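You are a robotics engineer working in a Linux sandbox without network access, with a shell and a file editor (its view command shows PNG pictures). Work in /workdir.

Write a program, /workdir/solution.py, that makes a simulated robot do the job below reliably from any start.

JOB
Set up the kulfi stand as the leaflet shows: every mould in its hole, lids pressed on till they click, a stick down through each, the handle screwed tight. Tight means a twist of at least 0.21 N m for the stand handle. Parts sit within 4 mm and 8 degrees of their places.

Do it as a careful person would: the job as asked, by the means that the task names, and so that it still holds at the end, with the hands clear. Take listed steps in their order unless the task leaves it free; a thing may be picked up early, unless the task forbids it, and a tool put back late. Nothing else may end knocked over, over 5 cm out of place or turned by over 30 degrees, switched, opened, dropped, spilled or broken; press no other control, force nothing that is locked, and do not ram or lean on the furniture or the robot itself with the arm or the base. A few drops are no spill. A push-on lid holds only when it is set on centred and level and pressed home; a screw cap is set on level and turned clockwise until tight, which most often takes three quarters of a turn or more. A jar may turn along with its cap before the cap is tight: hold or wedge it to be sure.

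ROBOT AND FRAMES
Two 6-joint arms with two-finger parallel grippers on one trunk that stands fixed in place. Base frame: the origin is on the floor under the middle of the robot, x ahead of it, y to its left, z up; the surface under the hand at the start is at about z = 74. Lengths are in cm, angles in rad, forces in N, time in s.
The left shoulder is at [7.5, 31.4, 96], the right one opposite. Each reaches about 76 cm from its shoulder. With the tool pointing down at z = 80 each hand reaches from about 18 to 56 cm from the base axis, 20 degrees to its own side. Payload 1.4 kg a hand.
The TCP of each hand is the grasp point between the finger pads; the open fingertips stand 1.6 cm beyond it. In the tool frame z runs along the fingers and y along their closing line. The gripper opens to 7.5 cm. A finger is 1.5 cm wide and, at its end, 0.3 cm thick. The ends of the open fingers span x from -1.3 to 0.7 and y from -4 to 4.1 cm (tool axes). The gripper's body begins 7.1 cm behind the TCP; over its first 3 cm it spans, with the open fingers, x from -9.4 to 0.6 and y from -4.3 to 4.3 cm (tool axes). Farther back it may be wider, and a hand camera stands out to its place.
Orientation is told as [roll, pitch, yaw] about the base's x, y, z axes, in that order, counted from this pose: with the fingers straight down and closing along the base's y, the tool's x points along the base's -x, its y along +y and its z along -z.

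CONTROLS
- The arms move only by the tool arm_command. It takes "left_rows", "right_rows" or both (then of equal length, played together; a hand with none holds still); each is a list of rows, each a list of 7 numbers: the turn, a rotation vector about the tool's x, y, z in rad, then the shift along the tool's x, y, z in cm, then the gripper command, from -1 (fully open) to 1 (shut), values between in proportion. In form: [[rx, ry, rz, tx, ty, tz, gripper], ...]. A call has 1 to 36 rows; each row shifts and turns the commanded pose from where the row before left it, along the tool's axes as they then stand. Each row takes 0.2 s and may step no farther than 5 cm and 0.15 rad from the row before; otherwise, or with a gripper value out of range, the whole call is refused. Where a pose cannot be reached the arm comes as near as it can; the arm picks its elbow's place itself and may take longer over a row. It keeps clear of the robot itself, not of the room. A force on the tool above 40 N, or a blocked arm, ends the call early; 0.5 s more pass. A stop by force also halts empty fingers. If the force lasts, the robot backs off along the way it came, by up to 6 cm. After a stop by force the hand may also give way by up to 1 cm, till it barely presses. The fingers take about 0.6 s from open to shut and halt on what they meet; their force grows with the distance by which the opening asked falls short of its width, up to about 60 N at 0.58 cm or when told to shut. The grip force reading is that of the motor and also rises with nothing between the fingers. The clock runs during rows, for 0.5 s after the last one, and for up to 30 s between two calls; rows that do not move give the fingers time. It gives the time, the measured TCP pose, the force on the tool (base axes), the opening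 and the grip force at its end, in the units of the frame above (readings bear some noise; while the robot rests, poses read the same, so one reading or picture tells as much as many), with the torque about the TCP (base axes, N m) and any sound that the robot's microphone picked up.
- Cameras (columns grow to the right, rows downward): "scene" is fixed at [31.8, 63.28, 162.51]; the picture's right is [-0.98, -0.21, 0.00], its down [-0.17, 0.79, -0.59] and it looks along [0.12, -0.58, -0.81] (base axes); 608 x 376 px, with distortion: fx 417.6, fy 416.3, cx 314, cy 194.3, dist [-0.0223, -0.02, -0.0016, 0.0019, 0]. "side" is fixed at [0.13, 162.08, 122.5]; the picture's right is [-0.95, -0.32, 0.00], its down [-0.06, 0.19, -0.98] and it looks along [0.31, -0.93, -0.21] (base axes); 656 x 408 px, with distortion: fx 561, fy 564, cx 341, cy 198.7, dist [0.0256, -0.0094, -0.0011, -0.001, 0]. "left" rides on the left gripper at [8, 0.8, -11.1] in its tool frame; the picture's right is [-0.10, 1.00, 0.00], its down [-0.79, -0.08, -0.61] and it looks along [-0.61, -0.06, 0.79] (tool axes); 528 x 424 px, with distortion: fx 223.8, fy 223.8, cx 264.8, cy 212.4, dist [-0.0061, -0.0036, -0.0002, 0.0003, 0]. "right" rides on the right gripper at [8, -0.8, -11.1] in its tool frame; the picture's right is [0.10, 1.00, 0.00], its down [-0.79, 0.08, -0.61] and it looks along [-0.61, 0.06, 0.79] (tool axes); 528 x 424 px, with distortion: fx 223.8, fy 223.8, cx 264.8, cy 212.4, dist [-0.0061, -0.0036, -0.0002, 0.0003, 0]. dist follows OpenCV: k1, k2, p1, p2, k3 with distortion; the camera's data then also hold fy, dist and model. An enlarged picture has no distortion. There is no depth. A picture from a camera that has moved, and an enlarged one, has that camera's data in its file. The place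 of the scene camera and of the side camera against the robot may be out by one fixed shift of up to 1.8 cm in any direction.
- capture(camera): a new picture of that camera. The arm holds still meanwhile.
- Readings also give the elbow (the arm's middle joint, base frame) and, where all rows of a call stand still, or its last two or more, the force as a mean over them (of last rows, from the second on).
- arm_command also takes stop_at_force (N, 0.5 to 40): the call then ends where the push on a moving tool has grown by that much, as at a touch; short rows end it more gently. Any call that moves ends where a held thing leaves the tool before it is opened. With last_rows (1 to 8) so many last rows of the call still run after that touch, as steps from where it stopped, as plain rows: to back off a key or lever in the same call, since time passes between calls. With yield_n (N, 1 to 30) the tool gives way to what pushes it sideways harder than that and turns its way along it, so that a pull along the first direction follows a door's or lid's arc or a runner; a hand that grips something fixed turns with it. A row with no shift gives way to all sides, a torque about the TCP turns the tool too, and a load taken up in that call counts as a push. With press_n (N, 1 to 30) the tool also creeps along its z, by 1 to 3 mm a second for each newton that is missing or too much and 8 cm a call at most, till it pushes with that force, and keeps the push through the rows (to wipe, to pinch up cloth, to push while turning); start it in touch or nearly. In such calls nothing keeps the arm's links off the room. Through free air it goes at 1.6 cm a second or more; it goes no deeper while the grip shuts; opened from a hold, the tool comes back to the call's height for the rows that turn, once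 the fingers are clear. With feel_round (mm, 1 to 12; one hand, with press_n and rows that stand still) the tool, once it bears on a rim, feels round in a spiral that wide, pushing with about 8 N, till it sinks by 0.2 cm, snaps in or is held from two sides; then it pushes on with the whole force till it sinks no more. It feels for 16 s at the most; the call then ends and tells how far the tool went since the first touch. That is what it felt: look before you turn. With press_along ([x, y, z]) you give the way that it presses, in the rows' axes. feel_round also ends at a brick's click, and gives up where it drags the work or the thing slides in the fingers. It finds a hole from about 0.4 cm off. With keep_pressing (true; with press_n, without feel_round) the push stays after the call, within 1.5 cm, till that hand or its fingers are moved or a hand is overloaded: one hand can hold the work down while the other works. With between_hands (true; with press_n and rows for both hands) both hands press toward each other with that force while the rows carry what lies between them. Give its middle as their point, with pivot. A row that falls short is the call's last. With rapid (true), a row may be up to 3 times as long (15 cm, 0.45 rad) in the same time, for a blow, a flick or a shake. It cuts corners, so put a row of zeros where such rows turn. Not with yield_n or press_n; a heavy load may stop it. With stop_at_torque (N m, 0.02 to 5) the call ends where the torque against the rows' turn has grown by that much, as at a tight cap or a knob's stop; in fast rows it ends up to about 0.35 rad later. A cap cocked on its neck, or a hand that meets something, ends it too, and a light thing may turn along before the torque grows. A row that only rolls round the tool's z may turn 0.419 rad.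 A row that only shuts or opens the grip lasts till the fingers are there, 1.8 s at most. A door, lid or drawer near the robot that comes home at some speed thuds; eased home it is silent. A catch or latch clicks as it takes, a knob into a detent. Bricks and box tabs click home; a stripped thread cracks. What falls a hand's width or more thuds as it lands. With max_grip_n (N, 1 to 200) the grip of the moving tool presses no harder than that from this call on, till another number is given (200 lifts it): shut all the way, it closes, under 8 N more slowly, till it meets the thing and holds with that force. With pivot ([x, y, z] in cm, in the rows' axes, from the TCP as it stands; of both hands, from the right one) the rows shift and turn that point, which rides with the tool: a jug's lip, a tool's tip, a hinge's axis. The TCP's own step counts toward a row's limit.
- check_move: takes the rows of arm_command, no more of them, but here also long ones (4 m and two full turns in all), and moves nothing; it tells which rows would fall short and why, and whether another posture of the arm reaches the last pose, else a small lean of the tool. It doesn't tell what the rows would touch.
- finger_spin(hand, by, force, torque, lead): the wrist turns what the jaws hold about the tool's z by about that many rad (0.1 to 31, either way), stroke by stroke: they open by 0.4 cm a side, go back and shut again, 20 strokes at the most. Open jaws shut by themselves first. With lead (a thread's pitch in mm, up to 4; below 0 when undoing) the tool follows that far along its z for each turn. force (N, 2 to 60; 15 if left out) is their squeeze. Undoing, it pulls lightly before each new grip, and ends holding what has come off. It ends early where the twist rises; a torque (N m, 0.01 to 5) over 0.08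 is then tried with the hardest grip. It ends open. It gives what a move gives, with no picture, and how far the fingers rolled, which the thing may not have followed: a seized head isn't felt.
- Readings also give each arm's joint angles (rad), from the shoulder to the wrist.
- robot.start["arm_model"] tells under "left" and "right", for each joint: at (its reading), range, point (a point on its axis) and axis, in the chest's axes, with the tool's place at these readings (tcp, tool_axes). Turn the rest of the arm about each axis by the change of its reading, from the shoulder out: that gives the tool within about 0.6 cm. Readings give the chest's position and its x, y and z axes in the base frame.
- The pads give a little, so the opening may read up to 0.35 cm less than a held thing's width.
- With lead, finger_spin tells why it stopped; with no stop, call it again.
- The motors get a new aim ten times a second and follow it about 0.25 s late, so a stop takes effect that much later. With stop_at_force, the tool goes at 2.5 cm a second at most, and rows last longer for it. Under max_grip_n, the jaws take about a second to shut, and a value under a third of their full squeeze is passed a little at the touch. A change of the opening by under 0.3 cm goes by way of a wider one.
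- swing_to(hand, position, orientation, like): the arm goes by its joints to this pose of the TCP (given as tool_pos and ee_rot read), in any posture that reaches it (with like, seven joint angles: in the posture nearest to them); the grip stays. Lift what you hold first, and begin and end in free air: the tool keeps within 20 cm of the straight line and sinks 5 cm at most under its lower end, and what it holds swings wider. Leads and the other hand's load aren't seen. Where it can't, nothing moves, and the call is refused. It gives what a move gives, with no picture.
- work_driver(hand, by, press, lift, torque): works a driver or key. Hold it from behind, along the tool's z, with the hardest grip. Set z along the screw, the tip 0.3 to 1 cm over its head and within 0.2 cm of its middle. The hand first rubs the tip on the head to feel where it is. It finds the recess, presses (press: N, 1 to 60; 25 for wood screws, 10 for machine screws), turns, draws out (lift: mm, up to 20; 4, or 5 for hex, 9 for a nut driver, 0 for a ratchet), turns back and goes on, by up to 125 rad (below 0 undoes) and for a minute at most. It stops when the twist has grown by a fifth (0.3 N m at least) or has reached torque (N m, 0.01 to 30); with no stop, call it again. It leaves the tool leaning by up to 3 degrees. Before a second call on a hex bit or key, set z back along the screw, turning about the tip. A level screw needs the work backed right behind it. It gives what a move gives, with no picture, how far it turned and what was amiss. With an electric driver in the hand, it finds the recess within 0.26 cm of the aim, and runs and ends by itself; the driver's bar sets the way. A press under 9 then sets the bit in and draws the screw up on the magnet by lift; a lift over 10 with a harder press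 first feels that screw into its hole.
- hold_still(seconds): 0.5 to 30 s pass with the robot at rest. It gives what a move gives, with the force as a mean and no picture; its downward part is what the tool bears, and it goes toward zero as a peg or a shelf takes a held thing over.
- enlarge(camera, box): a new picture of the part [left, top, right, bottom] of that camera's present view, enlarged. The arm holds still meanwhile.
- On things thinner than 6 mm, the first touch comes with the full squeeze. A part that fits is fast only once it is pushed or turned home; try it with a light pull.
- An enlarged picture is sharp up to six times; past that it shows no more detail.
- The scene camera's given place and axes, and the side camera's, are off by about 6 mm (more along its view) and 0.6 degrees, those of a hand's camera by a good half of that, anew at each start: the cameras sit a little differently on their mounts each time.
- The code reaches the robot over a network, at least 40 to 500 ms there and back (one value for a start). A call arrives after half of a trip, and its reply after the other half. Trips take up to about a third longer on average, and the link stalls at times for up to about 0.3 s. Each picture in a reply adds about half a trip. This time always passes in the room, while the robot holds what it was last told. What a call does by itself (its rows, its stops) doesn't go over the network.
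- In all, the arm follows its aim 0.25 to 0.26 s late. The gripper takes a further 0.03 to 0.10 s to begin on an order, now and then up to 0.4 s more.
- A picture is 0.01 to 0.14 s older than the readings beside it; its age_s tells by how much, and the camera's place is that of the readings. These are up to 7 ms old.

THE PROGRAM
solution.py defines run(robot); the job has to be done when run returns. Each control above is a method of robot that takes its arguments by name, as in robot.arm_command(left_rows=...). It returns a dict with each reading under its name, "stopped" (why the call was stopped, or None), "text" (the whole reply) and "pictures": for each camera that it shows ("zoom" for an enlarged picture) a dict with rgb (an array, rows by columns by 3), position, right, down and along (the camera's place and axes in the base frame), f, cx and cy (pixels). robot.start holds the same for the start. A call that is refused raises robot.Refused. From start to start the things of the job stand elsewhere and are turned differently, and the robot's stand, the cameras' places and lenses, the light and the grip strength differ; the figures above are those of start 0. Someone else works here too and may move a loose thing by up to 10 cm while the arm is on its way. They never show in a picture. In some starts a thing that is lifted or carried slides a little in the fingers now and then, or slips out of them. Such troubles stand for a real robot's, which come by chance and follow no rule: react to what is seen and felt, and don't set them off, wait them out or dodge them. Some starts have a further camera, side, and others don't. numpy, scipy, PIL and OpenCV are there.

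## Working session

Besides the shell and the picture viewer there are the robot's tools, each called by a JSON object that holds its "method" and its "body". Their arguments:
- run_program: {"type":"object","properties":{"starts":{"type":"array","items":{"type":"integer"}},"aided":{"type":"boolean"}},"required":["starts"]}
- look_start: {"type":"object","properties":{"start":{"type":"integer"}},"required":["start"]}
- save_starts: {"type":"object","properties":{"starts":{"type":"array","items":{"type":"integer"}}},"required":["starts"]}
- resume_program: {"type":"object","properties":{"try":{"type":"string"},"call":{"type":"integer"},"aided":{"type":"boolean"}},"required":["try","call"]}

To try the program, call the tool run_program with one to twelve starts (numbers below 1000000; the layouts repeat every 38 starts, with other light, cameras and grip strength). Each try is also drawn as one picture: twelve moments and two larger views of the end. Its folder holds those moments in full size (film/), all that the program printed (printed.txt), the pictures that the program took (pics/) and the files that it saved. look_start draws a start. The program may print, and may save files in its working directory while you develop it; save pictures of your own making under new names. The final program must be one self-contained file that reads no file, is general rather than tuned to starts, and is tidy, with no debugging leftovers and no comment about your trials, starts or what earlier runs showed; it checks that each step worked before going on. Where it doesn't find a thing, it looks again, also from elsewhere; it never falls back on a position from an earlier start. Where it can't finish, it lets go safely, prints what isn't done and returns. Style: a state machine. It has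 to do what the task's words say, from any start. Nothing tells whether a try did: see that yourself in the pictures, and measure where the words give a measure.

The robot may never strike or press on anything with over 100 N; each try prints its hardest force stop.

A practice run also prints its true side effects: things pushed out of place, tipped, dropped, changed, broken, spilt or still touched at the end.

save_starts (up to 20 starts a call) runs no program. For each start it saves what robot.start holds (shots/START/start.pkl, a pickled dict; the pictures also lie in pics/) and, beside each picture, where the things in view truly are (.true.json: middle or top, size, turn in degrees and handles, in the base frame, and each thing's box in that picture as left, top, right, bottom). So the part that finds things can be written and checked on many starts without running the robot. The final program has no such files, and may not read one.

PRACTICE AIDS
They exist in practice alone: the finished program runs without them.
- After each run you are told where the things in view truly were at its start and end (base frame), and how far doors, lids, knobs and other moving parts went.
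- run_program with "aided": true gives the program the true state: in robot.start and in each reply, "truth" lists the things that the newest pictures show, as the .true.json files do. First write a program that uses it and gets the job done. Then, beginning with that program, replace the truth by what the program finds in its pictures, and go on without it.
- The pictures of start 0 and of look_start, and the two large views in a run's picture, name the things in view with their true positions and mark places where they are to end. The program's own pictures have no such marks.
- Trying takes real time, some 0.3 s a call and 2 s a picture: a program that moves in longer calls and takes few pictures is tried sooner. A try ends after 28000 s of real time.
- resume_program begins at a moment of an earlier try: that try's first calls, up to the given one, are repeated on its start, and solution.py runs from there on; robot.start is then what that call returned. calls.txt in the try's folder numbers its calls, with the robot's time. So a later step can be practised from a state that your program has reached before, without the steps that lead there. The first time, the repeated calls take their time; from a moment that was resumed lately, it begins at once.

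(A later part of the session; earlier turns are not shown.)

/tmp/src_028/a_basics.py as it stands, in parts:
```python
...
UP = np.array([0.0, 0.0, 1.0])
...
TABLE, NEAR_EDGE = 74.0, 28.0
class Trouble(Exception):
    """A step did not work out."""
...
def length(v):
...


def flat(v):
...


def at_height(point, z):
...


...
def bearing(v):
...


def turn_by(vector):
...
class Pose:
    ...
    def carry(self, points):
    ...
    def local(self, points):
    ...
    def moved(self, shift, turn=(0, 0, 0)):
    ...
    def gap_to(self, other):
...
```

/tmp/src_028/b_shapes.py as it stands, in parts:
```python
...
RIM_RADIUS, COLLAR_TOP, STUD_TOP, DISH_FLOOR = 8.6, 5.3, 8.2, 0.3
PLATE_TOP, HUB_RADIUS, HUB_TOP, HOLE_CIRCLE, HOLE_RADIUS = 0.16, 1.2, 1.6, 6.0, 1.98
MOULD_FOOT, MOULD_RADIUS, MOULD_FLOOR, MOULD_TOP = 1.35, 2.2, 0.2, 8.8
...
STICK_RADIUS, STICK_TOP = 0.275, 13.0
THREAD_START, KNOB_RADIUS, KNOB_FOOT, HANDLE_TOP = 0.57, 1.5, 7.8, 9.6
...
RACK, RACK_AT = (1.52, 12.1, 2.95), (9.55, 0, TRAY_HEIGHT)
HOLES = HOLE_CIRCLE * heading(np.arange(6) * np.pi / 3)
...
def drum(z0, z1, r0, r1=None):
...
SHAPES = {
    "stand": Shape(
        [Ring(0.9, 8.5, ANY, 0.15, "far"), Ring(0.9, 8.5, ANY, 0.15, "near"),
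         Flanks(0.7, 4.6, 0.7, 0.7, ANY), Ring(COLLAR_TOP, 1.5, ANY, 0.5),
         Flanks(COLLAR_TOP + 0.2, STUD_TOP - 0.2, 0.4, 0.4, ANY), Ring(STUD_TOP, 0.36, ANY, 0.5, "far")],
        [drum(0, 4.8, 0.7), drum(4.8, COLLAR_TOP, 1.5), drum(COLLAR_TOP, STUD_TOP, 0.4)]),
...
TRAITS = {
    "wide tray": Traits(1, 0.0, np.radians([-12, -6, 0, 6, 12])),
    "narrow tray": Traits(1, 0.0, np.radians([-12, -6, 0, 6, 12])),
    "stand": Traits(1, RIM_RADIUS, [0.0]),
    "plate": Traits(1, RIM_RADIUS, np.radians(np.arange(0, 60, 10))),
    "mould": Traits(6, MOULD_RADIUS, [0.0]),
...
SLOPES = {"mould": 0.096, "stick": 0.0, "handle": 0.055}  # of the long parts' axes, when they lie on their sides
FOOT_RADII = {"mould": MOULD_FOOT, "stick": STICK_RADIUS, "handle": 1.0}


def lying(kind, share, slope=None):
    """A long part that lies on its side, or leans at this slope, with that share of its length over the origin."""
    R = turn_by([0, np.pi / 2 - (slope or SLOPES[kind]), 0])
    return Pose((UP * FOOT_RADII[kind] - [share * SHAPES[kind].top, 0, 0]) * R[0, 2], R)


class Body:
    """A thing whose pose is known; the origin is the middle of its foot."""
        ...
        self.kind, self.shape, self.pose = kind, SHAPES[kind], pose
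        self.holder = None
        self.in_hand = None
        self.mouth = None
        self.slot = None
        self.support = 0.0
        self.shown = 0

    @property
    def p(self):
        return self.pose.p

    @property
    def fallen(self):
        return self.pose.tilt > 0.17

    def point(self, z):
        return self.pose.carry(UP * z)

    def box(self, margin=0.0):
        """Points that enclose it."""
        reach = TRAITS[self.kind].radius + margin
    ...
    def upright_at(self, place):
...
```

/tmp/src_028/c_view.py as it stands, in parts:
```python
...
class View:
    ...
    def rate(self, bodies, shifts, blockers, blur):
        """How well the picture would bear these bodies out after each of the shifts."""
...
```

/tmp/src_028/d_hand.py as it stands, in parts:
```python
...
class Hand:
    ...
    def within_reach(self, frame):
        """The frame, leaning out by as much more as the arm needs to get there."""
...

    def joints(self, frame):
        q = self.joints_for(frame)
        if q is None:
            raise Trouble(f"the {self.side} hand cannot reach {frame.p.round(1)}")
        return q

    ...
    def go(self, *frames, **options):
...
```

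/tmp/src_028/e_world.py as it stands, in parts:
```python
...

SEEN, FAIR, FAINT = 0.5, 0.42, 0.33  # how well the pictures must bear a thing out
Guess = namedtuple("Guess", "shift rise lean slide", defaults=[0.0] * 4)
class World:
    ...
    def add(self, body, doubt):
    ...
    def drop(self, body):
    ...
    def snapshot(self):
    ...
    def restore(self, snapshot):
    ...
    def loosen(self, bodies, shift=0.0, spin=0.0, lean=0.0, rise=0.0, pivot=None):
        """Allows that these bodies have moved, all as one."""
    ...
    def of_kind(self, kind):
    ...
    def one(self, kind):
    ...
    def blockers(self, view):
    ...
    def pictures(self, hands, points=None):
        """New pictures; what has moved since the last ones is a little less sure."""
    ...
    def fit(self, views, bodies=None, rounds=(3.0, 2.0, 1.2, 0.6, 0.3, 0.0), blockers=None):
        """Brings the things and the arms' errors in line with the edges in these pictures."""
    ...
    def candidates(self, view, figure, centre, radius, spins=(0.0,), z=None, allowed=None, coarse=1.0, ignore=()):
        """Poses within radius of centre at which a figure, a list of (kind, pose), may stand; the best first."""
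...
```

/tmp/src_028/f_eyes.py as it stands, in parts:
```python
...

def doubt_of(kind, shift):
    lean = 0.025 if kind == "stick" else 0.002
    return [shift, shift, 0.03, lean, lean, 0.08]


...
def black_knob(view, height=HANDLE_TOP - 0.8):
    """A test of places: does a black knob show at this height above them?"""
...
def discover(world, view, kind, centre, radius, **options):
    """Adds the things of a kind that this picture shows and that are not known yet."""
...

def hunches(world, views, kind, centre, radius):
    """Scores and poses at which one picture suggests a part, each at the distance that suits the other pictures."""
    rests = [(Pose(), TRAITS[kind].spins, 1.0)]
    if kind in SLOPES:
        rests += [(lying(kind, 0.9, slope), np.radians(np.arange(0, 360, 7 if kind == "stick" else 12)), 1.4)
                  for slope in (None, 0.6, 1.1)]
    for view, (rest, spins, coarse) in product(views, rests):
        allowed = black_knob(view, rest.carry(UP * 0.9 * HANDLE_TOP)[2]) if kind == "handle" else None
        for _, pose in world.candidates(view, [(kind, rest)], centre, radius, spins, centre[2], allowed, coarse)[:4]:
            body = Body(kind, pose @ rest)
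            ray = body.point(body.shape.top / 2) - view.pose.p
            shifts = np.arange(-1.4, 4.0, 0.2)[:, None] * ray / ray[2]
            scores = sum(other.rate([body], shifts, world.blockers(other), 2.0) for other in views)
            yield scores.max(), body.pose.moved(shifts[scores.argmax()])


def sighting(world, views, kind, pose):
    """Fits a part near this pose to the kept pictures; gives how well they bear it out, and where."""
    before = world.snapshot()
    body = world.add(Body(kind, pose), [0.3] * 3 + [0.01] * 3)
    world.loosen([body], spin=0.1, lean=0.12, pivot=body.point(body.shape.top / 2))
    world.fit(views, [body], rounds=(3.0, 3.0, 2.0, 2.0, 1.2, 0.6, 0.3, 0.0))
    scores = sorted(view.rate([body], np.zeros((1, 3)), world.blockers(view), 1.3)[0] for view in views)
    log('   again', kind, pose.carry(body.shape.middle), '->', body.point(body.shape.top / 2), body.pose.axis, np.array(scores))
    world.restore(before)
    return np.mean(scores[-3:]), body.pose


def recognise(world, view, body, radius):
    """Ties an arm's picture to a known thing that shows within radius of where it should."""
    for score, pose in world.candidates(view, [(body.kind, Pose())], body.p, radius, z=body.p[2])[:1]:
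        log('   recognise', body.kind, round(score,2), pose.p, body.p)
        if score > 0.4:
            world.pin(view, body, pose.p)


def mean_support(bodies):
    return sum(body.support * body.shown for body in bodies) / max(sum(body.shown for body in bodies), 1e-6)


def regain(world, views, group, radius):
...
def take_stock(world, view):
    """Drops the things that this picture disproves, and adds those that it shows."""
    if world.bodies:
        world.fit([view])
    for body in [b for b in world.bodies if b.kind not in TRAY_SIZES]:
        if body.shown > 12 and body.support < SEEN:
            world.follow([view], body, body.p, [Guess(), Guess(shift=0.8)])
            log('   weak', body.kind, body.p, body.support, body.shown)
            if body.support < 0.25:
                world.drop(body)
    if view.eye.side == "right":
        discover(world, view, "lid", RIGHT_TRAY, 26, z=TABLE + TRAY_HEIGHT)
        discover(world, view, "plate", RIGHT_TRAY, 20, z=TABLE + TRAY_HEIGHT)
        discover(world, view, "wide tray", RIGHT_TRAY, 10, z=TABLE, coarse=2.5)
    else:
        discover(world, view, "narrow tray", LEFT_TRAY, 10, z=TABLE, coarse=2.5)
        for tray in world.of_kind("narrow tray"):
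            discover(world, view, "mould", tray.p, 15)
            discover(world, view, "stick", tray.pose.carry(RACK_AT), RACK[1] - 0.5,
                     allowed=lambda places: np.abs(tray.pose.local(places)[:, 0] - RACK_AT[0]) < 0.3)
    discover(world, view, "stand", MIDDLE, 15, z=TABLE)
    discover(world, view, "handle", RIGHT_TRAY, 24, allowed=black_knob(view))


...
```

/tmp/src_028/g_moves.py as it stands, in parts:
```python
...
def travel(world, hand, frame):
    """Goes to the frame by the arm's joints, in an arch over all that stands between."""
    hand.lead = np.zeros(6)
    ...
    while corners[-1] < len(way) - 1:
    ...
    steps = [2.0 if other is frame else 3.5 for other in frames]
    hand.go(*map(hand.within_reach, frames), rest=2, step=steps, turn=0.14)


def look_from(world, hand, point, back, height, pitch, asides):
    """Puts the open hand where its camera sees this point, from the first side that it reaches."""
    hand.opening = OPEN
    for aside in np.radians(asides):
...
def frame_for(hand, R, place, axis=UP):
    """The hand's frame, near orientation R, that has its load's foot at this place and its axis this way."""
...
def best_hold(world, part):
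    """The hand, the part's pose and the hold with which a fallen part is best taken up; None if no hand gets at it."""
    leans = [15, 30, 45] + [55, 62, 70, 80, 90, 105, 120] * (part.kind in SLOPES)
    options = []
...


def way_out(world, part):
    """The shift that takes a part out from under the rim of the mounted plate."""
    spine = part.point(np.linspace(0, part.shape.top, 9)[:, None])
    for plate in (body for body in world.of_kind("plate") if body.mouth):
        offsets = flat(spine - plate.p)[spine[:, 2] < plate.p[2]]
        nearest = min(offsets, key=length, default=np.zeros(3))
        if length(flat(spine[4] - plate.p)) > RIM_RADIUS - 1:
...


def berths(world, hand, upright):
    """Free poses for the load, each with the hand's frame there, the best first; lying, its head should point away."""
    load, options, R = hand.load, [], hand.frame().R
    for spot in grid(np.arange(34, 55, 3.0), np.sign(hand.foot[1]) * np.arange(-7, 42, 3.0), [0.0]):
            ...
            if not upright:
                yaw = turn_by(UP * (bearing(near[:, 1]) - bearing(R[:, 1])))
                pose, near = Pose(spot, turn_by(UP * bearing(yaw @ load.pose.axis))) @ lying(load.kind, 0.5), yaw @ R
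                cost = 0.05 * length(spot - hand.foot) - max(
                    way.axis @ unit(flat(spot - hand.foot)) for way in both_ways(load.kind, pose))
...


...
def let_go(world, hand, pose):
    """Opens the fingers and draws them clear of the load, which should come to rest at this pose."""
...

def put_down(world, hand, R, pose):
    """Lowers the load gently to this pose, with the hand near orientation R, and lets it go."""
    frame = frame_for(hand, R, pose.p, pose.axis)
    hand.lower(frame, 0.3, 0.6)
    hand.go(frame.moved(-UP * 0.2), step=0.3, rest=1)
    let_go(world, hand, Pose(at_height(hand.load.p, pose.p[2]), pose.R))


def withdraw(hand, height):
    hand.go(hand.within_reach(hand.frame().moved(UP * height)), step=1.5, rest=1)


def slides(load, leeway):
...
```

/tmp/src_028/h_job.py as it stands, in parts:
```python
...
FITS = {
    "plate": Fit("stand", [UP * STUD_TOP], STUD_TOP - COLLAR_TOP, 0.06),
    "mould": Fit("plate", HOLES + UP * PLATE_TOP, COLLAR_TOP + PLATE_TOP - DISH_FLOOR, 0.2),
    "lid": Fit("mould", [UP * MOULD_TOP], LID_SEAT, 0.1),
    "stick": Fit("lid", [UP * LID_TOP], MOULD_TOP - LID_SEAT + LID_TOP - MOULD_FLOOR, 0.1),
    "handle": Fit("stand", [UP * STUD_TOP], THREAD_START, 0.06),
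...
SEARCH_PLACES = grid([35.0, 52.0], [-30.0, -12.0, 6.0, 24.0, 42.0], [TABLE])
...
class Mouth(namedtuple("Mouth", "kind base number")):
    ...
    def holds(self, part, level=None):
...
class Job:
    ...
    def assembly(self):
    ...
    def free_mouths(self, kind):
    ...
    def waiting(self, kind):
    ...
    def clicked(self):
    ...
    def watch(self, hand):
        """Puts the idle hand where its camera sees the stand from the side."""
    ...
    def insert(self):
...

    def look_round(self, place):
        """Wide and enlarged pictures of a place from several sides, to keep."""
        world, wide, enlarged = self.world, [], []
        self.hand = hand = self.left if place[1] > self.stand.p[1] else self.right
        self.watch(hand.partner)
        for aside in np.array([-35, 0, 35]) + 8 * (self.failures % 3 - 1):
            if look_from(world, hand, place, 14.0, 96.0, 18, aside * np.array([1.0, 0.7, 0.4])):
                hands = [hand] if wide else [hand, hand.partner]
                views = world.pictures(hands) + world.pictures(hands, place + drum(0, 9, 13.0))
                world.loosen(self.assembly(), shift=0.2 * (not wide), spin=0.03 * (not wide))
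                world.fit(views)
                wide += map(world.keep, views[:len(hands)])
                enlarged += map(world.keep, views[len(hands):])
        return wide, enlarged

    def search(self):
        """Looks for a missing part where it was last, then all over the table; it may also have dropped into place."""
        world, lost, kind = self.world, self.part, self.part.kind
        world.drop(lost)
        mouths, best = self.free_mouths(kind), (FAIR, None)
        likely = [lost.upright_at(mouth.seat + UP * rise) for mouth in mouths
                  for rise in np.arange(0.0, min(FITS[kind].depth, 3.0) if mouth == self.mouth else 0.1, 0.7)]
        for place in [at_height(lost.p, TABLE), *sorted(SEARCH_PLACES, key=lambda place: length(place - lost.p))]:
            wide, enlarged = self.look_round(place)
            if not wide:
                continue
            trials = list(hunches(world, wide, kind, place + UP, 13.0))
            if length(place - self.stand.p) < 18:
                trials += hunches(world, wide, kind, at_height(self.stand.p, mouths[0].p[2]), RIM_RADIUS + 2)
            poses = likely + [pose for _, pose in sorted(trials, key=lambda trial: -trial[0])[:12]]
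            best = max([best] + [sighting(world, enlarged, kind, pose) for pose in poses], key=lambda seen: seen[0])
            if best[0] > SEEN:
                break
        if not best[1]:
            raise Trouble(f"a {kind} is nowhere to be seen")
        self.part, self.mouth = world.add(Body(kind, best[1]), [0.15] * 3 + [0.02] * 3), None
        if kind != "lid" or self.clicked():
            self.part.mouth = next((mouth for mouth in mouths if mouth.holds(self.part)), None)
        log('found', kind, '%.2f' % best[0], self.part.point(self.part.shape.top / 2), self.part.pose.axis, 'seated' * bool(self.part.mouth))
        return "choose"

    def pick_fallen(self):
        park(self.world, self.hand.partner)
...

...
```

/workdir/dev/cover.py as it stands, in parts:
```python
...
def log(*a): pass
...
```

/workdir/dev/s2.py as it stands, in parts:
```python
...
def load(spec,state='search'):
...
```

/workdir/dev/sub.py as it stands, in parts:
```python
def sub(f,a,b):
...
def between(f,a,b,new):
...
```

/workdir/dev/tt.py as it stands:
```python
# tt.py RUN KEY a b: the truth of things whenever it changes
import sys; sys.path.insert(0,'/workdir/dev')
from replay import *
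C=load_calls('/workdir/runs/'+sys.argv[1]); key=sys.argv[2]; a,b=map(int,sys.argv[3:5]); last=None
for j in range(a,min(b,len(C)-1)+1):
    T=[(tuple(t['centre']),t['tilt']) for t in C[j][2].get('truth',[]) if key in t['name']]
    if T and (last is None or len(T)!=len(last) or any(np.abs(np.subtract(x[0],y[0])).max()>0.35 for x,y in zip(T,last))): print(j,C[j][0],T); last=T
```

View /tmp/s1/58_110.jpg

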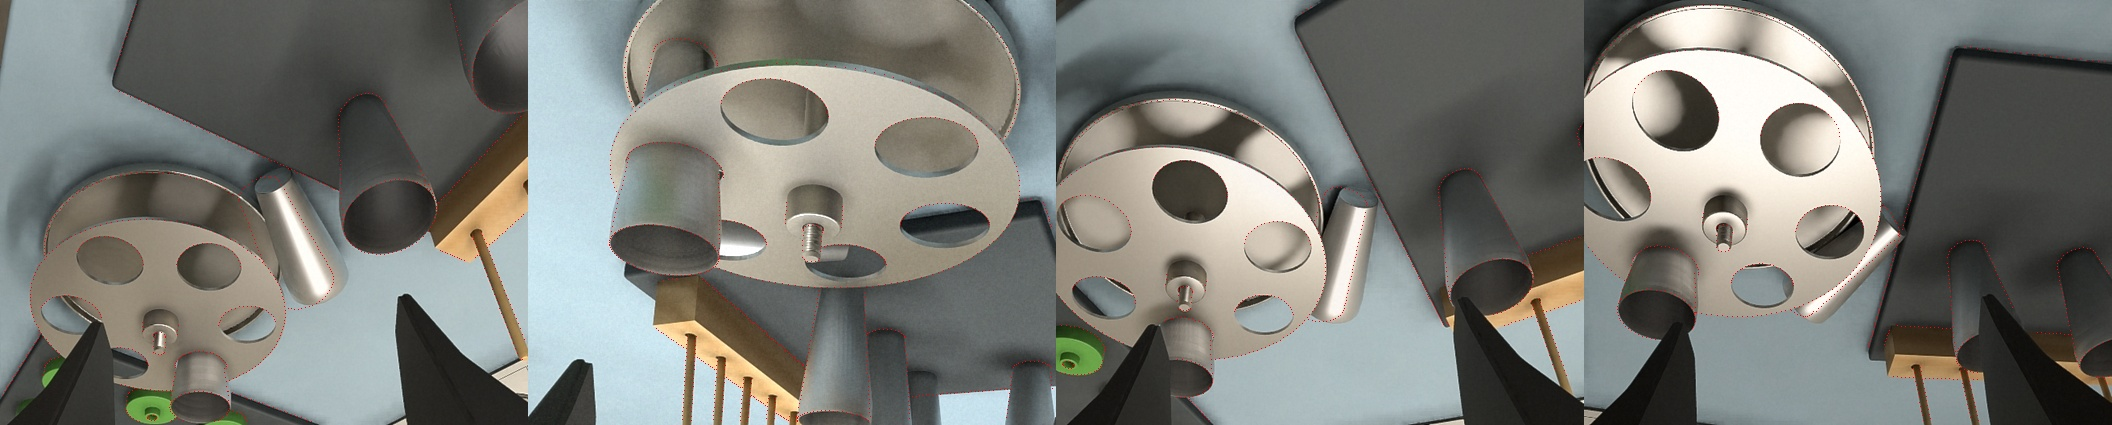

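```bash
cd /workdir; for s in 58 67; do awk '$1>=9 && $1<=18' runs/029_start$s/log.txt | grep -E "try mould|weak|left " | cut -c1-220; done; for d in runs/027_start* runs/029_start*; do [ -f $d/log.txt ] && grep -E " left 3 | right 3 " $d/log.txt | awk -v d=$d '{n=0;l=0;s=0; for(i=1;i<=NF;i++){if($i~/^mou/)n++; if($i~/^lid/)l++; if($i~/^sti/)s++}; printf "%s %s m%d l%d s%d; ", d,$3,n,l,s}'; done; python dev/mont.py /tmp/m.png 4 runs/029_start58/ov/00{11,13,15,17}.jpg runs/029_start67/ov/00{11,13,15,17}.jpg
```

```text
  11   43.2 jaws left [ 0.16  0.13 -0.17] [ 0.16  0.39 -0.09] 0.8719537763463124
  11   43.2    try mould 0.72 [36.31 24.05 75.2 ] -> [36.4  24.07 75.2 ] 0.73 39
  11   43.2    try mould 0.68 [36.01 40.55 75.2 ] -> [36.31 40.56 75.2 ] 0.69 41
  11   43.2    try mould 0.64 [44.71 24.05 75.2 ] -> [44.96 24.12 75.2 ] 0.76 32
  11   43.2    try mould 0.63 [44.71 32.45 75.2 ] -> [44.93 32.4  75.2 ] 0.6 35
  11   43.2    try mould 0.61 [36.31 32.15 75.2 ] -> [36.41 32.26 75.2 ] 0.64 39
  11   43.2    try mould 0.57 [57.01 27.95 75.2 ] -> [57.24 28.01 75.2 ] 0.5 25
  11   43.2    try mould 0.57 [40.51 28.55 75.2 ] -> [40.65 28.58 75.2 ] 0.49 33
  11   43.2    try mould 0.55 [57.31 24.35 75.2 ] -> [57.   24.31 75.2 ] 0.5 25
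  11   43.2    try mould 0.52 [59.11 27.95 74.  ] -> [59.29 28.03 74.  ] 0.57 24
  11   43.2 left 0 lid:0.85 lid:0.80 lid:0.74 pla:0.77 wid:0.96 sta:0.69 han:0.64 nar:0.73 mou:0.73 mou:0.69 mou:0.76 mou:0.60 mou:0.64 mou:0.57 sti:0.70 sti:0.69 sti:0.60 sti:0.68 sti:0.58
  13   51.5    weak mould [58.8  29.23 74.  ] 0.2642705707138592 15.0
  13   51.5 left 1 lid:0.89 lid:0.84 lid:0.82 pla:0.93 wid:0.96 sta:0.79 han:0.76 nar:0.86 mou:0.67 mou:0.80 mou:0.77 mou:0.74 mou:0.65 mou:0.26 sti:0.76 sti:0.67 sti:0.72 sti:0.69 sti:0.66 sti:0.76
  15   55.1    weak mould [59.54 30.22 74.  ] 0.5147266286174375 19.0
  15   55.1 left 2 lid:0.87 lid:0.73 lid:0.69 pla:0.67 wid:0.96 sta:0.52 han:0.65 nar:0.89 mou:0.78 mou:0.74 mou:0.72 mou:0.76 mou:0.69 mou:0.51 sti:0.76 sti:0.73 sti:0.72 sti:0.68 sti:0.68 sti:0.75
  17   62.5    weak mould [60.27 29.5  74.  ] 0.2499255963124376 35.0
  17   62.5    try mould 0.6 [57.53 24.46 75.2 ] -> [57.69 24.53 75.2 ] 0.41 20
  17   62.5    try mould 0.51 [57.83 28.96 75.2 ] -> [57.97 29.   75.2 ] 0.22 27
  17   62.5    try mould 0.41 [55.73 32.56 75.2 ] -> [55.73 32.56 75.2 ] 0.0 17
  17   62.5    try mould 0.41 [55.43 24.16 75.2 ] -> [55.35 24.26 75.2 ] 0.14 15
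  17   62.5    try mould 0.39 [58.13 33.76 75.2 ] -> [58.1  33.79 75.2 ] 0.03 29
  17   62.5 left 3 lid:0.71 lid:0.65 lid:0.81 lid:0.84 lid:0.80 lid:0.76 pla:0.70 wid:0.94 sta:0.73 han:0.64 nar:0.94 mou:0.77 mou:0.70 mou:0.67 sti:0.67 sti:0.73 sti:0.67 sti:0.74
  18   70.4 choose stand [45.94  8.05 73.95] left [14. 20. 26. 32.]
  11   40.9 jaws left [ 0.2  -0.16 -0.16] [ 0.16  0.36 -0.06] 0.8804716443940083
  11   40.9    try mould 0.67 [43.52 23.01 75.2 ] -> [43.67 23.1  75.2 ] 0.71 34
  11   40.9    try mould 0.66 [34.52 30.81 75.2 ] -> [34.65 30.79 75.2 ] 0.66 40
  11   40.9    try mould 0.6 [35.12 22.41 75.2 ] -> [35.15 22.57 75.2 ] 0.68 39
  11   40.9    try mould 0.55 [42.32 39.51 75.2 ] -> [42.6  39.59 75.2 ] 0.64 35
  11   40.9    try mould 0.54 [53.12 40.41 75.2 ] -> [53.24 40.44 75.2 ] 0.58 15
  11   40.9    try mould 0.53 [43.22 31.41 75.2 ] -> [43.21 31.34 75.2 ] 0.6 30
  11   40.9 left 0 lid:0.83 lid:0.78 lid:0.74 pla:0.72 wid:0.96 sta:0.63 han:0.57 nar:0.77 mou:0.71 mou:0.66 mou:0.68 mou:0.64 mou:0.58 mou:0.60 sti:0.71 sti:0.71 sti:0.71 sti:0.66 sti:0.59
  13   48.1    weak mould [53.24 40.36 75.2 ] 0.3199719266143538 23.0
  13   48.1 left 1 lid:0.88 lid:0.84 pla:0.92 wid:0.97 sta:0.76 han:0.70 nar:0.79 mou:0.77 mou:0.73 mou:0.70 mou:0.77 mou:0.32 mou:0.71 sti:0.79 sti:0.70 sti:0.78 sti:0.74 sti:0.77 sti:0.78
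  15   51.2    weak mould [53.17 40.22 75.2 ] 0.12780223520565315 19.0
  15   51.2    try mould 0.59 [56.71 34.55 75.2 ] -> [56.67 34.82 75.2 ] 0.27 18
  15   51.2    try mould 0.52 [54.61 27.05 75.2 ] -> [54.58 27.02 75.2 ] 0.04 10
  15   51.2    try mould 0.5 [56.71 30.65 74.  ] -> [56.58 30.54 74.  ] 0.09 12
  15   51.2    try mould 0.45 [57.01 25.85 74.  ] -> [57.01 25.89 74.  ] 0.43 13
  15   51.2    try mould 0.44 [53.71 35.75 75.2 ] -> [53.7  35.65 75.2 ] -0.16 12
  15   51.2    try mould 0.43 [53.71 31.85 75.2 ] -> [53.73 31.64 75.2 ] 0.42 15
  15   51.2    try mould 0.42 [39.91 42.35 75.2 ] -> [39.83 42.44 75.2 ] 0.39 51
  15   51.2    try mould 0.4 [42.91 35.45 75.2 ] -> [42.9  35.44 75.2 ] 0.28 43
  15   51.2 left 2 lid:0.70 lid:0.66 pla:0.62 wid:0.96 sta:0.55 han:0.62 nar:0.94 mou:0.75 mou:0.79 mou:0.82 mou:0.73 mou:0.71 sti:0.78 sti:0.76 sti:0.75 sti:0.77 sti:0.76 sti:0.79
  17   58.4    try mould 0.52 [54.13 23.93 75.2 ] -> [54.2  23.93 75.2 ] 0.3 17
  17   58.4    try mould 0.42 [55.93 32.93 75.2 ] -> [55.94 32.85 75.2 ] 0.11 26
  17   58.4    try mould 0.41 [53.83 28.13 75.2 ] -> [53.81 28.1  75.2 ] 0.05 22
  17   58.4 left 3 lid:0.65 lid:0.60 lid:0.79 lid:0.87 lid:0.81 lid:0.90 pla:0.77 wid:0.94 sta:0.77 han:0.65 nar:0.95 mou:0.75 mou:0.82 mou:0.68 sti:0.72 sti:0.69 sti:0.72 sti:0.79
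  18   65.1 choose stand [45.94  4.73 73.95] left [14. 20. 26. 32.]
runs/029_start57 right m0 l3 s0; runs/029_start57 left m3 l6 s4; runs/029_start58 right m0 l3 s0; runs/029_start58 left m3 l6 s4; runs/029_start59 right m0 l2 s0; runs/029_start59 left m3 l6 s5; runs/029_start60 right m0 l3 s0; runs/029_start60 left m2 l6 s4; runs/029_start61 right m0 l3 s0; runs/029_start61 left m3 l6 s4; runs/029_start62 right m0 l3 s0; runs/029_start62 left m3 l6 s4; runs/029_start63 right m0 l3 s0; runs/029_start63 left m3 l6 s4; runs/029_start64 right m0 l3 s0; runs/029_start64 left m3 l6 s5; runs/029_start65 right m0 l3 s0; runs/029_start65 left m3 l6 s5; runs/029_start66 right m0 l3 s0; runs/029_start66 left m3 l6 s4; runs/029_start67 right m0 l3 s0; runs/029_start67 left m3 l6 s4; runs/029_start68 right m0 l3 s0; runs/029_start68 left m3 l6 s5; 
```

View /tmp/m.png

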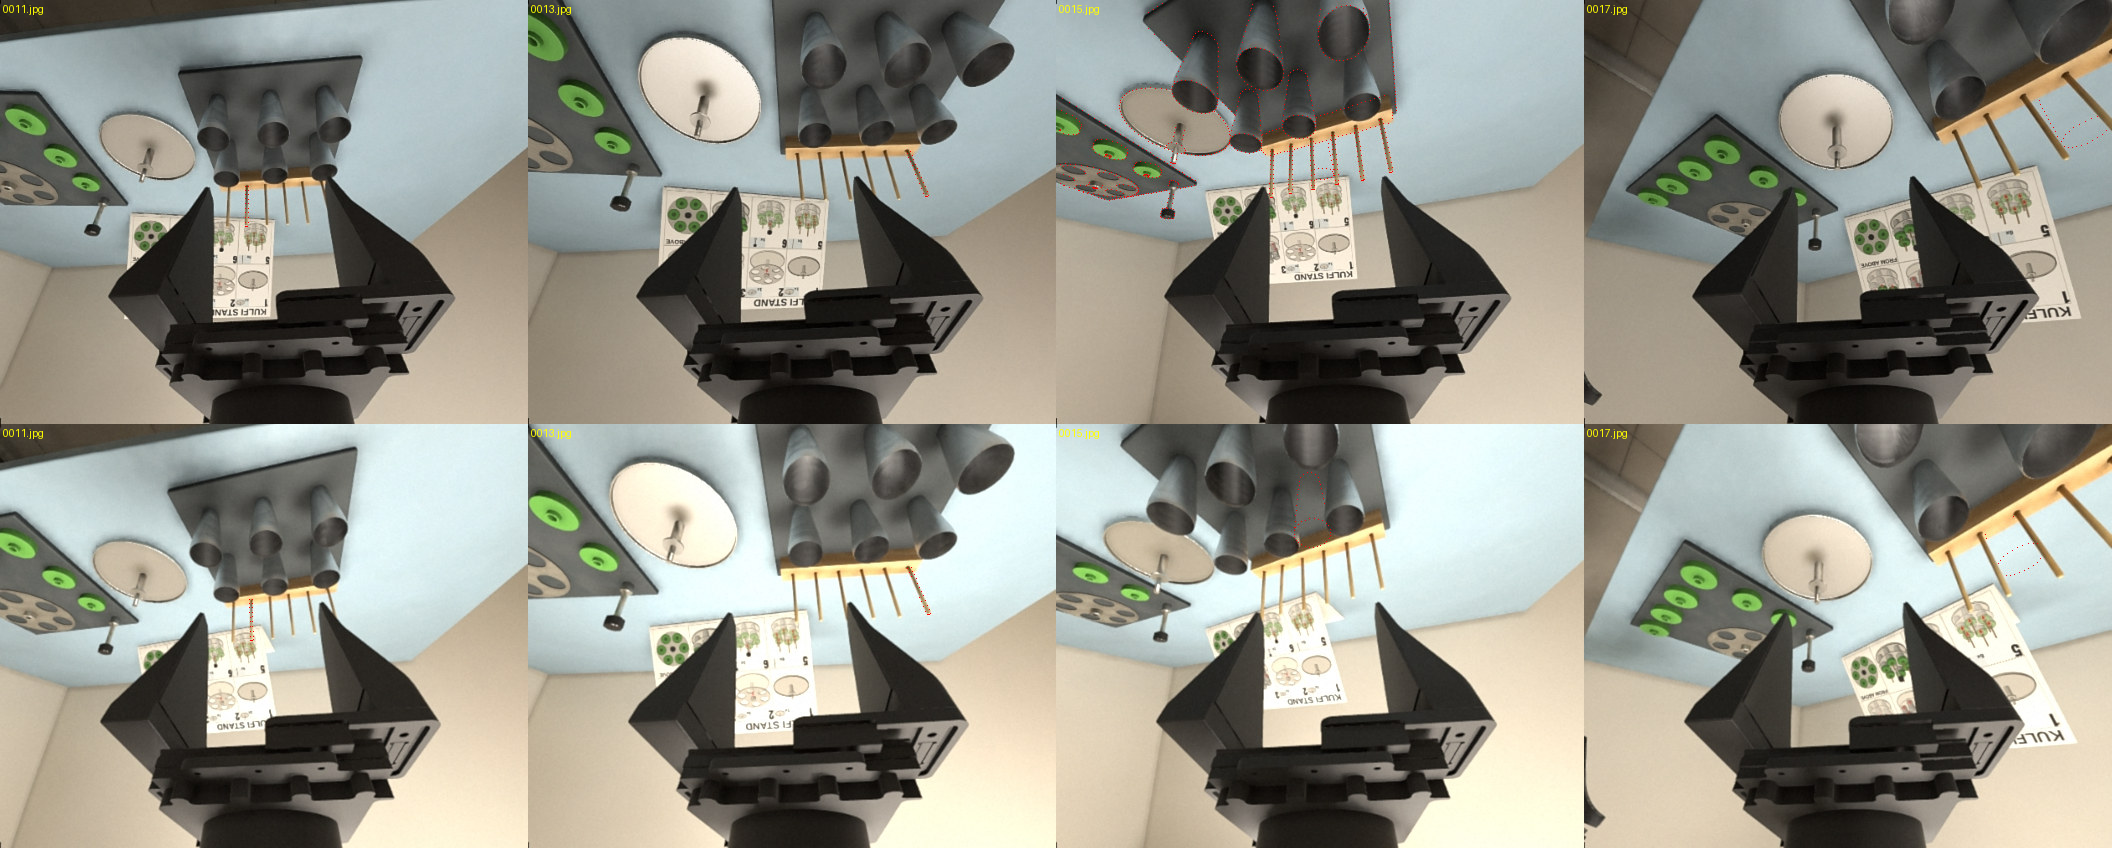

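```bash
cd /workdir; awk '$1>=53 && $1<=82' runs/029_start62/log.txt | grep -v -E "again" | cut -c1-190; python dev/tt.py 029_start62 "" 36 82 | cut -c1-90; ls runs/029_start62/ov | awk -F. '$1>=53' | tr '\n' ' '
```

```text
  53  131.6 found plate 0.87 [41.81  2.59 75.79] [-0. -0.  1.] 
  53  131.6 == STATE choose
  53  131.6 choose plate [41.81  2.59 74.99] left [14. 20. 26. 32.]
  53  131.6    stance 0.1 -0.71 [ 0.64  0.87  1.43  0.71  1.57 -0.01] 1.81
  53  131.6 == STATE pick
  56  160.1       guess (0.15, 0.0, 0.0, 0.0) 0.796 [41.79  2.6  75.01]
  56  160.1    look ['left'] plate 0.80 group 0.00 lid:0.77 lid:0.81 lid:0.66 lid:0.81 lid:0.65 lid:0.79 wid:0.94 sta:0.48 han:0.28 pla:0.80
  57  161.8      settle [-0.07  0.11 -0.31] [0. 0. 0. 0. 0. 0.]
  58  162.6      settle [-0.04  0.03 -0.07] [-0.27  4.2   0.58 -1.24  0.89 -0.45]
  59  164.9    grip plate 2.29 32.4
  60  166.2 == STATE aim
  60  166.2    stance 0.1 -1.0 [ 0.64  0.63  1.69  0.7   1.57 -0.01] 6.07
  63  168.3       guess (0.15, 0.15, 0.03, 0.0) 0.101 [37.7   5.54 83.35]
  63  168.3       guess (0.6, 0.6, 0.12, 0.0) 0.109 [37.67  5.41 83.5 ]
  63  168.3       guess (0.25, 0.35, 0.05, np.float64(0.8)) 0.089 [37.86  5.4  82.54]
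  63  168.3    look ['left', 'right'] plate 0.10 group -0.05 lid:0.67 lid:0.82 lid:0.64 lid:0.83 wid:0.78 sta:-0.05 nar:0.67 mou:0.64 mou:0.44 mou:0.78 mou:0.49 sti:0.44 sti:0.71 pla:0.10
  63  168.3 TROUBLE aim the stand is not where it was
  63  168.3 == STATE find_stand
  67  174.4    regain 0.45 [33.34  7.8  73.95] [0. 0. 0.] 0.4886367911858586
  67  174.4    regain 0.3 [48.94  0.9  73.95] [0. 0. 0.] 0.09183852922065382
  67  174.4    regain 0.27 [29.44  7.5  73.95] [0. 0. 0.] 0.17964959029098956
  69  177.0    regain 0.37 [31.84  7.2  73.95] [0. 0. 0.] 0.3234835135167304
  69  177.0    regain 0.37 [33.64  8.1  73.95] [0. 0. 0.] 0.541926860754719
  70  179.7 == STATE recover
  72  181.5 == STATE aim
  72  181.5    stance 0.1 -1.0 [ 0.65  0.47  1.94  0.61  1.57 -0.01] 6.11
  75  183.4       guess (0.15, 0.15, 0.03, 0.0) 0.074 [33.82  8.36 83.61]
  75  183.4       guess (0.6, 0.6, 0.12, 0.0) 0.069 [33.81  8.12 83.74]
  75  183.4       guess (0.25, 0.35, 0.05, np.float64(0.8)) 0.033 [33.64  8.39 83.12]
  75  183.4    look ['left', 'right'] plate 0.07 group 0.92 lid:0.60 lid:0.81 lid:0.66 lid:0.43 lid:0.79 wid:0.73 sta:0.92 nar:0.82 mou:0.67 mou:0.62 mou:0.91 sti:0.69 sti:0.49 sti:0.34 pla:
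  75  183.4 TROUBLE aim the plate is not where it should be
  75  183.4 == STATE recover
  77  186.5 == STATE aim
  77  186.5    stance 0.1 -1.0 [ 0.65  0.47  1.94  0.61  1.57 -0.01] 6.11
  80  188.0       guess (0.15, 0.15, 0.03, 0.0) 0.073 [33.61  8.41 83.62]
  80  188.0       guess (0.6, 0.6, 0.12, 0.0) 0.074 [33.58  8.18 83.74]
  80  188.0       guess (0.25, 0.35, 0.05, np.float64(0.8)) 0.046 [33.51  8.44 83.08]
  80  188.0    look ['left', 'right'] plate 0.07 group 0.93 lid:0.59 lid:0.79 lid:0.66 lid:0.44 lid:0.80 wid:0.74 sta:0.93 nar:0.82 mou:0.63 mou:0.63 mou:0.88 sti:0.69 sti:0.49 sti:0.38 pla:
  80  188.0 TROUBLE aim the plate is not where it should be
  80  188.0 == STATE recover
  82  191.1 == STATE aim
  82  191.1    stance 0.1 -1.0 [ 0.65  0.47  1.94  0.61  1.57 -0.02] 6.11
36 arm_command [((36.4, 5.2, 78.1), 0), ((52.0, -26.9, 76.0), 0), ((35.0, 39.8, 79.6), 0),
37 arm_command [((36.4, 5.2, 78.1), 0), ((51.2, -27.0, 77.7), 1), ((35.0, 39.8, 79.6), 0),
38 arm_command [((36.4, 5.3, 78.1), 0), ((40.3, 2.4, 75.7), 0), ((35.0, 39.8, 79.6), 0), (
60 arm_command [((36.4, 5.3, 78.1), 0), ((40.2, 2.5, 77.8), 0), ((35.0, 39.8, 79.6), 0), (
61 arm_command [((32.7, 8.1, 78.1), 0), ((36.4, 5.4, 84.0), 21), ((35.0, 39.8, 79.6), 0), 
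64 arm_command [((32.7, 8.1, 78.1), 0), ((36.2, 5.7, 83.6), 20), ((35.0, 39.8, 79.6), 0), 
65 arm_command [((32.7, 8.1, 78.1), 0), ((35.9, 5.9, 84.0), 19), ((35.0, 39.8, 79.6), 0), 
73 arm_command [((32.7, 8.1, 78.1), 0), ((32.5, 8.3, 84.4), 21), ((35.0, 39.8, 79.6), 0), 
77 arm_command [((32.7, 8.1, 78.1), 0), ((32.0, 8.7, 84.3), 19), ((35.0, 39.8, 79.6), 0), 
78 arm_command [((32.7, 8.1, 78.1), 0), ((32.3, 8.3, 84.4), 21), ((35.0, 39.8, 79.6), 0), 
82 arm_command [((32.7, 8.1, 78.1), 0), ((31.7, 8.8, 84.2), 19), ((35.0, 39.8, 79.6), 0), 
0053.jpg 0056.jpg 0063.jpg 0067.jpg 0069.jpg 0075.jpg 0080.jpg 0085.jpg 0090.jpg 
```

```bash
cd /workdir; export OMP_NUM_THREADS=1; cp -r src /tmp/src_029; cat dev/sub.py; python - <<'E'
import sys; sys.path.insert(0,'dev')
from sub import sub, between
B,D,E_,F,G,H=['src/'+f for f in ('b_shapes.py','d_hand.py','e_world.py','f_eyes.py','g_moves.py','h_job.py')]
sub(B,'''FOOT_RADII = {"mould": MOULD_FOOT, "stick": STICK_RADIUS, "handle": 1.0}
''','')
sub(B,'''def lying(kind, share, slope=None):
    """A long part that lies on its side, or leans at this slope, with that share of its length over the origin."""
    R = turn_by([0, np.pi / 2 - (slope or SLOPES[kind]), 0])
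    return Pose((UP * FOOT_RADII[kind] - [share * SHAPES[kind].top, 0, 0]) * R[0, 2], R)
''','''def lying(kind, share, slope):
    """A long part on the floor, with its axis at this slope and that share of its length over the origin."""
    R, shape = turn_by([0, np.pi / 2 - slope, 0]), SHAPES[kind]
    return Pose([-share * shape.top * R[0, 2], 0, -(np.concatenate(shape.solids) @ R[2]).min()], R)
''')
sub(E_,'SEEN, FAIR, FAINT = 0.5, 0.42, 0.33','CLEAR, SEEN, FAIR, FAINT = 0.56, 0.5, 0.42, 0.33')
between(F,'def hunches(','def recognise(','''def hunches(world, views, kind, centre, radius):
    """The poses that single pictures suggest for a part, each at the distance that suits the others; the best first."""
    rests, found = [(Pose(), TRAITS[kind].spins, 1.0)], []
    for slope in (SLOPES[kind], 0.6, 1.1, -0.75, -np.pi / 2) if kind in SLOPES else ():
        count = np.ceil((52 if kind == "stick" else 30) * np.cos(slope))
        rests.append((lying(kind, 0.9, slope), 2 * np.pi * np.arange(count) / count, 1.4))
    for view, (rest, spins, coarse) in product(views, rests):
        allowed = black_knob(view, rest.carry(UP * 0.9 * HANDLE_TOP)[2]) if kind == "handle" else None
        for _, pose in world.candidates(view, [(kind, rest)], centre, radius, spins, centre[2], allowed, coarse)[:4]:
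            body = Body(kind, pose @ rest)
            ray = body.middle - view.pose.p
            shifts = np.arange(-1.4, 3.0, 0.2)[:, None] * ray / ray[2]
            scores = sum(other.rate([body], shifts, world.blockers(other), 2.0) for other in views)
            found.append(Sighting(scores.max(), body.pose.moved(shifts[scores.argmax()])))
    return [hunch.pose for hunch in sorted(found, key=lambda hunch: -hunch.score)[:12]]


def sighting(world, views, kind, pose):
    """Fits a part near this pose to the kept pictures."""
    before = world.snapshot()
    body = world.add(Body(kind, pose), [0.3] * 3 + [0.01] * 3)
    world.loosen([body], spin=0.1, lean=0.12, pivot=body.middle)
    world.fit(views, [body], rounds=(3.0, 3.0, 2.0, 2.0, 1.2, 0.6, 0.3, 0.0))
    scores = sorted(view.rate([body], np.zeros((1, 3)), world.blockers(view), 1.3)[0] for view in views)
    log('   again', kind, pose.carry(body.shape.middle), '->', body.middle, body.pose.axis, np.array(scores))
    world.restore(before)
    return Sighting(np.mean(scores[-3:]), body.pose)


def sightings(world, views, kind, poses):
    """The distinct parts that fits from these poses bear out. A gleam can mislead a fit, so each is redone from beside."""
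    found = []
    for seen in sorted((sighting(world, views, kind, pose) for pose in poses), key=lambda seen: -seen.score):
        middle = Body(kind, seen.pose).middle
        if seen.score > FAIR and all(length(middle - Body(kind, other.pose).middle) > 3.5 for other in found):
            beside = [sighting(world, views, kind, seen.pose.moved(shift)) for shift in HOLES / 8]
            found.append(max([seen] + beside, key=lambda seen: seen.score))
    return sorted(found, key=lambda seen: -seen.score)


''')
sub(F,'''def doubt_of(''','''Sighting = namedtuple("Sighting", "score pose")


def doubt_of(''')
sub(F,''']),
}


Sighting''',''']),
}
Sighting''') if False else None
sub(F,'''            discover(world, view, "mould", tray.p, 15)
''','''            discover(world, view, "mould", tray.p, 15,
                     allowed=lambda places: tray.pose.local(places)[:, 0] < RACK_AT[0] - RACK[0] - MOULD_FOOT)
''')
sub(F,'if body.support < 0.25:','if body.support < FAINT:')
sub(B,'''    @property
    def fallen(self):''','''    @property
    def middle(self):
        return self.pose.carry(self.shape.middle)

    @property
    def fallen(self):''')
sub(G,'''    hand.go(*map(hand.within_reach, frames), rest=2, step=steps, turn=0.14)
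''','''    hand.go(*map(hand.within_reach, frames), rest=2, step=steps, turn=0.14)
    if hand.astray():
        log('   ASTRAY', hand.command.gap_to(hand.reading))
        hand.command = hand.reading
        hand.go(hand.within_reach(frame), rest=2, step=1.0)
''')
sub(D,'''    def joints(self, frame):''','''    def astray(self):
        """In free air: whether the robot's aim has parted from the sum of the rows, as it may after a row fell short."""
        gap = self.command.gap_to(self.reading)
        return length(gap[:3]) > 1.0 or length(gap[3:]) > 0.035

    def joints(self, frame):''')
sub(G,'[55, 62, 70, 80, 90, 105, 120]','[55, 62, 70, 80, 90, 105, 120, 135]')
between(G,'def way_out(','    spine = ','''def way_out(world, part):
    """The shift that centres a plate's hole on the post that it is over, or takes a part from under the plate's rim."""
    if part.kind == "plate":
        offsets = flat(world.one("stand").p - part.pose.carry(HOLES))
        return next((offset for offset in offsets if length(offset) < HOLE_RADIUS), np.zeros(3))
''')
sub(G,'''                yaw = turn_by(UP * (bearing(near[:, 1]) - bearing(R[:, 1])))
                pose, near = Pose(spot, turn_by(UP * bearing(yaw @ load.pose.axis))) @ lying(load.kind, 0.5), yaw @ R
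''','''                pose = Pose(spot, turn_by(UP * bearing(near @ load.in_hand.axis))) @ lying(load.kind, 0.5, SLOPES[load.kind])
''')
sub(G,'load, options, R = hand.load, [], hand.frame().R','load, options = hand.load, []')
between(G,'def put_down(','def withdraw(','''def put_down(world, hand, R, pose):
    """Lowers the load gently to this pose, or till something bears it, with the hand near orientation R; lets it go."""
    frame = frame_for(hand, R, pose.p, pose.axis)
    for height in np.arange(3.2, -0.5, -0.5):
        hand.go(frame.moved(UP * height), step=0.3)
        log('     down', round(height, 2), hand.load.p - pose.p)
        if hand.load.p[2] - pose.p[2] > height + 0.8:
            break
    let_go(world, hand, Pose(at_height(hand.load.p, pose.p[2]), pose.R))


''')
between(H,'    def look_round(','    def pick_fallen(','''    def look_round(self, place):
        """Wide and enlarged pictures of a place from several sides, to keep; moulds that they disprove are missing too."""
        world, wide, enlarged = self.world, [], []
        self.hand = hand = self.left if place[1] > self.stand.p[1] else self.right
        self.watch(hand.partner)
        for aside in np.array([-35, 0, 35]) + 8 * (self.failures % 3 - 1):
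            if look_from(world, hand, place, 14.0, 96.0, 18, aside * np.array([1.0, 0.7, 0.4])):
                hands = [hand] if wide else [hand, hand.partner]
                views = world.pictures(hands) + world.pictures(hands, place + drum(0, 9, 13.0))
                world.loosen(self.assembly(), shift=0.2 * (not wide), spin=0.03 * (not wide))
                world.fit(views)
                for mould in self.waiting("mould"):
                    if mould.shown > 40 and mould.support < 0.25:
                        log('gone', mould.p, mould.support, mould.shown)
                        world.drop(mould)
                wide += map(world.keep, views[:len(hands)])
                enlarged += map(world.keep, views[len(hands):])
        return wide, enlarged

    def scour(self, lost):
        """Sightings of parts like the lost one, zone by zone: where it was last, then all over the table."""
        world, kind, top = self.world, lost.kind, self.stand.p + UP * MOULD_TOP
        likely = [lost.upright_at(mouth.seat + UP * rise) for mouth in self.free_mouths(kind)
                  for rise in np.arange(0.0, min(FITS[kind].depth, 3.0) if mouth == self.mouth else 0.1, 0.7)]
        for place in [at_height(lost.p, TABLE), *sorted(SEARCH_PLACES, key=lambda place: length(place - lost.p))]:
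            wide, enlarged = self.look_round(place)
            zones = [(place + UP, 13.0)] if wide else []
            if wide and length(place - self.stand.p) < 18:
                yield sightings(world, enlarged, kind, likely)
                zones += [(self.stand.p + UP * COLLAR_TOP, RIM_RADIUS + 2), (top, RIM_RADIUS + 2)]
            for centre, radius in zones:
                yield sightings(world, enlarged, kind, hunches(world, wide, kind, centre, radius))

    def search(self):
        """Looks for a missing part, which may stand, lie or lean anywhere, or have dropped into place."""
        world, kind, found = self.world, self.part.kind, []
        world.drop(self.part)
        for more in self.scour(self.part):
            found = sorted(found + more, key=lambda seen: -seen.score)
            if found and found[0].score > CLEAR:
                break
        found = [seen for seen in found if seen.score > CLEAR] or [seen for seen in found[:1] if seen.score > SEEN]
        if not found:
            self.failures += 2
            raise Trouble(f"a {kind} is nowhere to be seen")
        for seen in found[:TRAITS[kind].count - len(world.of_kind(kind))]:
            self.part, self.mouth = world.add(Body(kind, seen.pose), [0.15] * 3 + [0.02] * 3), None
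            if kind != "lid" or self.clicked():
                self.part.mouth = next((mouth for mouth in self.free_mouths(kind) if mouth.holds(self.part)), None)
            log('found', kind, '%.2f' % seen.score, self.part.middle, self.part.pose.axis, 'seated' * bool(self.part.mouth))
        return "choose"

''')
E
grep -n "lying(" src/*.py dev/cover.py; grep -n "shape.top / 2" src/*.py; sed -n 1,14p src/f_eyes.py
```

```text
def sub(f,a,b):
    f='/workdir/src/'+f if '/' not in f else f
    s=open(f).read(); assert s.count(a)==1,(f,a,s.count(a)); open(f,'w').write(s.replace(a,b))
def between(f,a,b,new):
    f='/workdir/src/'+f; s=open(f).read(); i=s.index(a); j=s.index(b,i) if b else len(s); open(f,'w').write(s[:i]+new+s[j:])
src/b_shapes.py:186:def lying(kind, share, slope):
src/f_eyes.py:54:        rests += [(lying(kind, 0.9, slope), np.radians(np.arange(0, 360, 7 if kind == "stick" else 12)), 1.4)
src/g_moves.py:198:                pose, near = Pose(spot, turn_by(UP * bearing(yaw @ load.pose.axis))) @ lying(load.kind, 0.5), yaw @ R
dev/cover.py:26:        part.pose=Pose(foot,turn_by(UP*(bearing(-out)+rng.uniform(-.3,.3))))@lying(kind,0,np.pi/2-t)
dev/cover.py:29:        part.pose=Pose(spot,turn_by(UP*a))@(lying(kind,0.5) if MODE!='stand' else Pose())
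src/f_eyes.py:60:            ray = body.point(body.shape.top / 2) - view.pose.p
src/f_eyes.py:70:    world.loosen([body], spin=0.1, lean=0.12, pivot=body.point(body.shape.top / 2))
src/f_eyes.py:73:    log('   again', kind, pose.carry(body.shape.middle), '->', body.point(body.shape.top / 2), body.pose.axis, np.array(scores))
src/h_job.py:208:        self.look([hand], part.box(1.5), part.point(part.fallen * part.shape.top / 2), guesses, least=FAIR)
src/h_job.py:445:        log('found', kind, '%.2f' % best[0], self.part.point(self.part.shape.top / 2), self.part.pose.axis, 'seated' * bool(self.part.mouth))
# ---------------------------------------------------------------- finding things

RIGHT_TRAY, LEFT_TRAY, MIDDLE = np.array([[47.0, -21.0, TABLE], [44.0, 31.0, TABLE], [50.0, 6.0, TABLE]])
LOOKOUTS = {
    "right": [((30, -23, 98), 24, 0), ((38, -14, 95), 20, -20), ((36, -30, 92), 30, 35), ((40, -8, 93), 22, 10)],
    "left": [((28, 31, 100), 24, 0), ((36, 20, 98), 25, 25), ((36, 38, 98), 32, -30), ((38, 16, 94), 22, -10)],
}


def doubt_of(kind, shift):
    lean = 0.025 if kind == "stick" else 0.002
    return [shift, shift, 0.03, lean, lean, 0.08]

Traceback (most recent call last):
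  File "<stdin>", line 16, in <module>
  File "/workdir/dev/sub.py", line 5, in between
    f='/workdir/src/'+f; s=open(f).read(); i=s.index(a); j=s.index(b,i) if b else len(s); open(f,'w').write(s[:i]+new+s[j:])
                           ~~~~^^^
FileNotFoundError: [Errno 2] No such file or directory: '/workdir/src/src/f_eyes.py'
```

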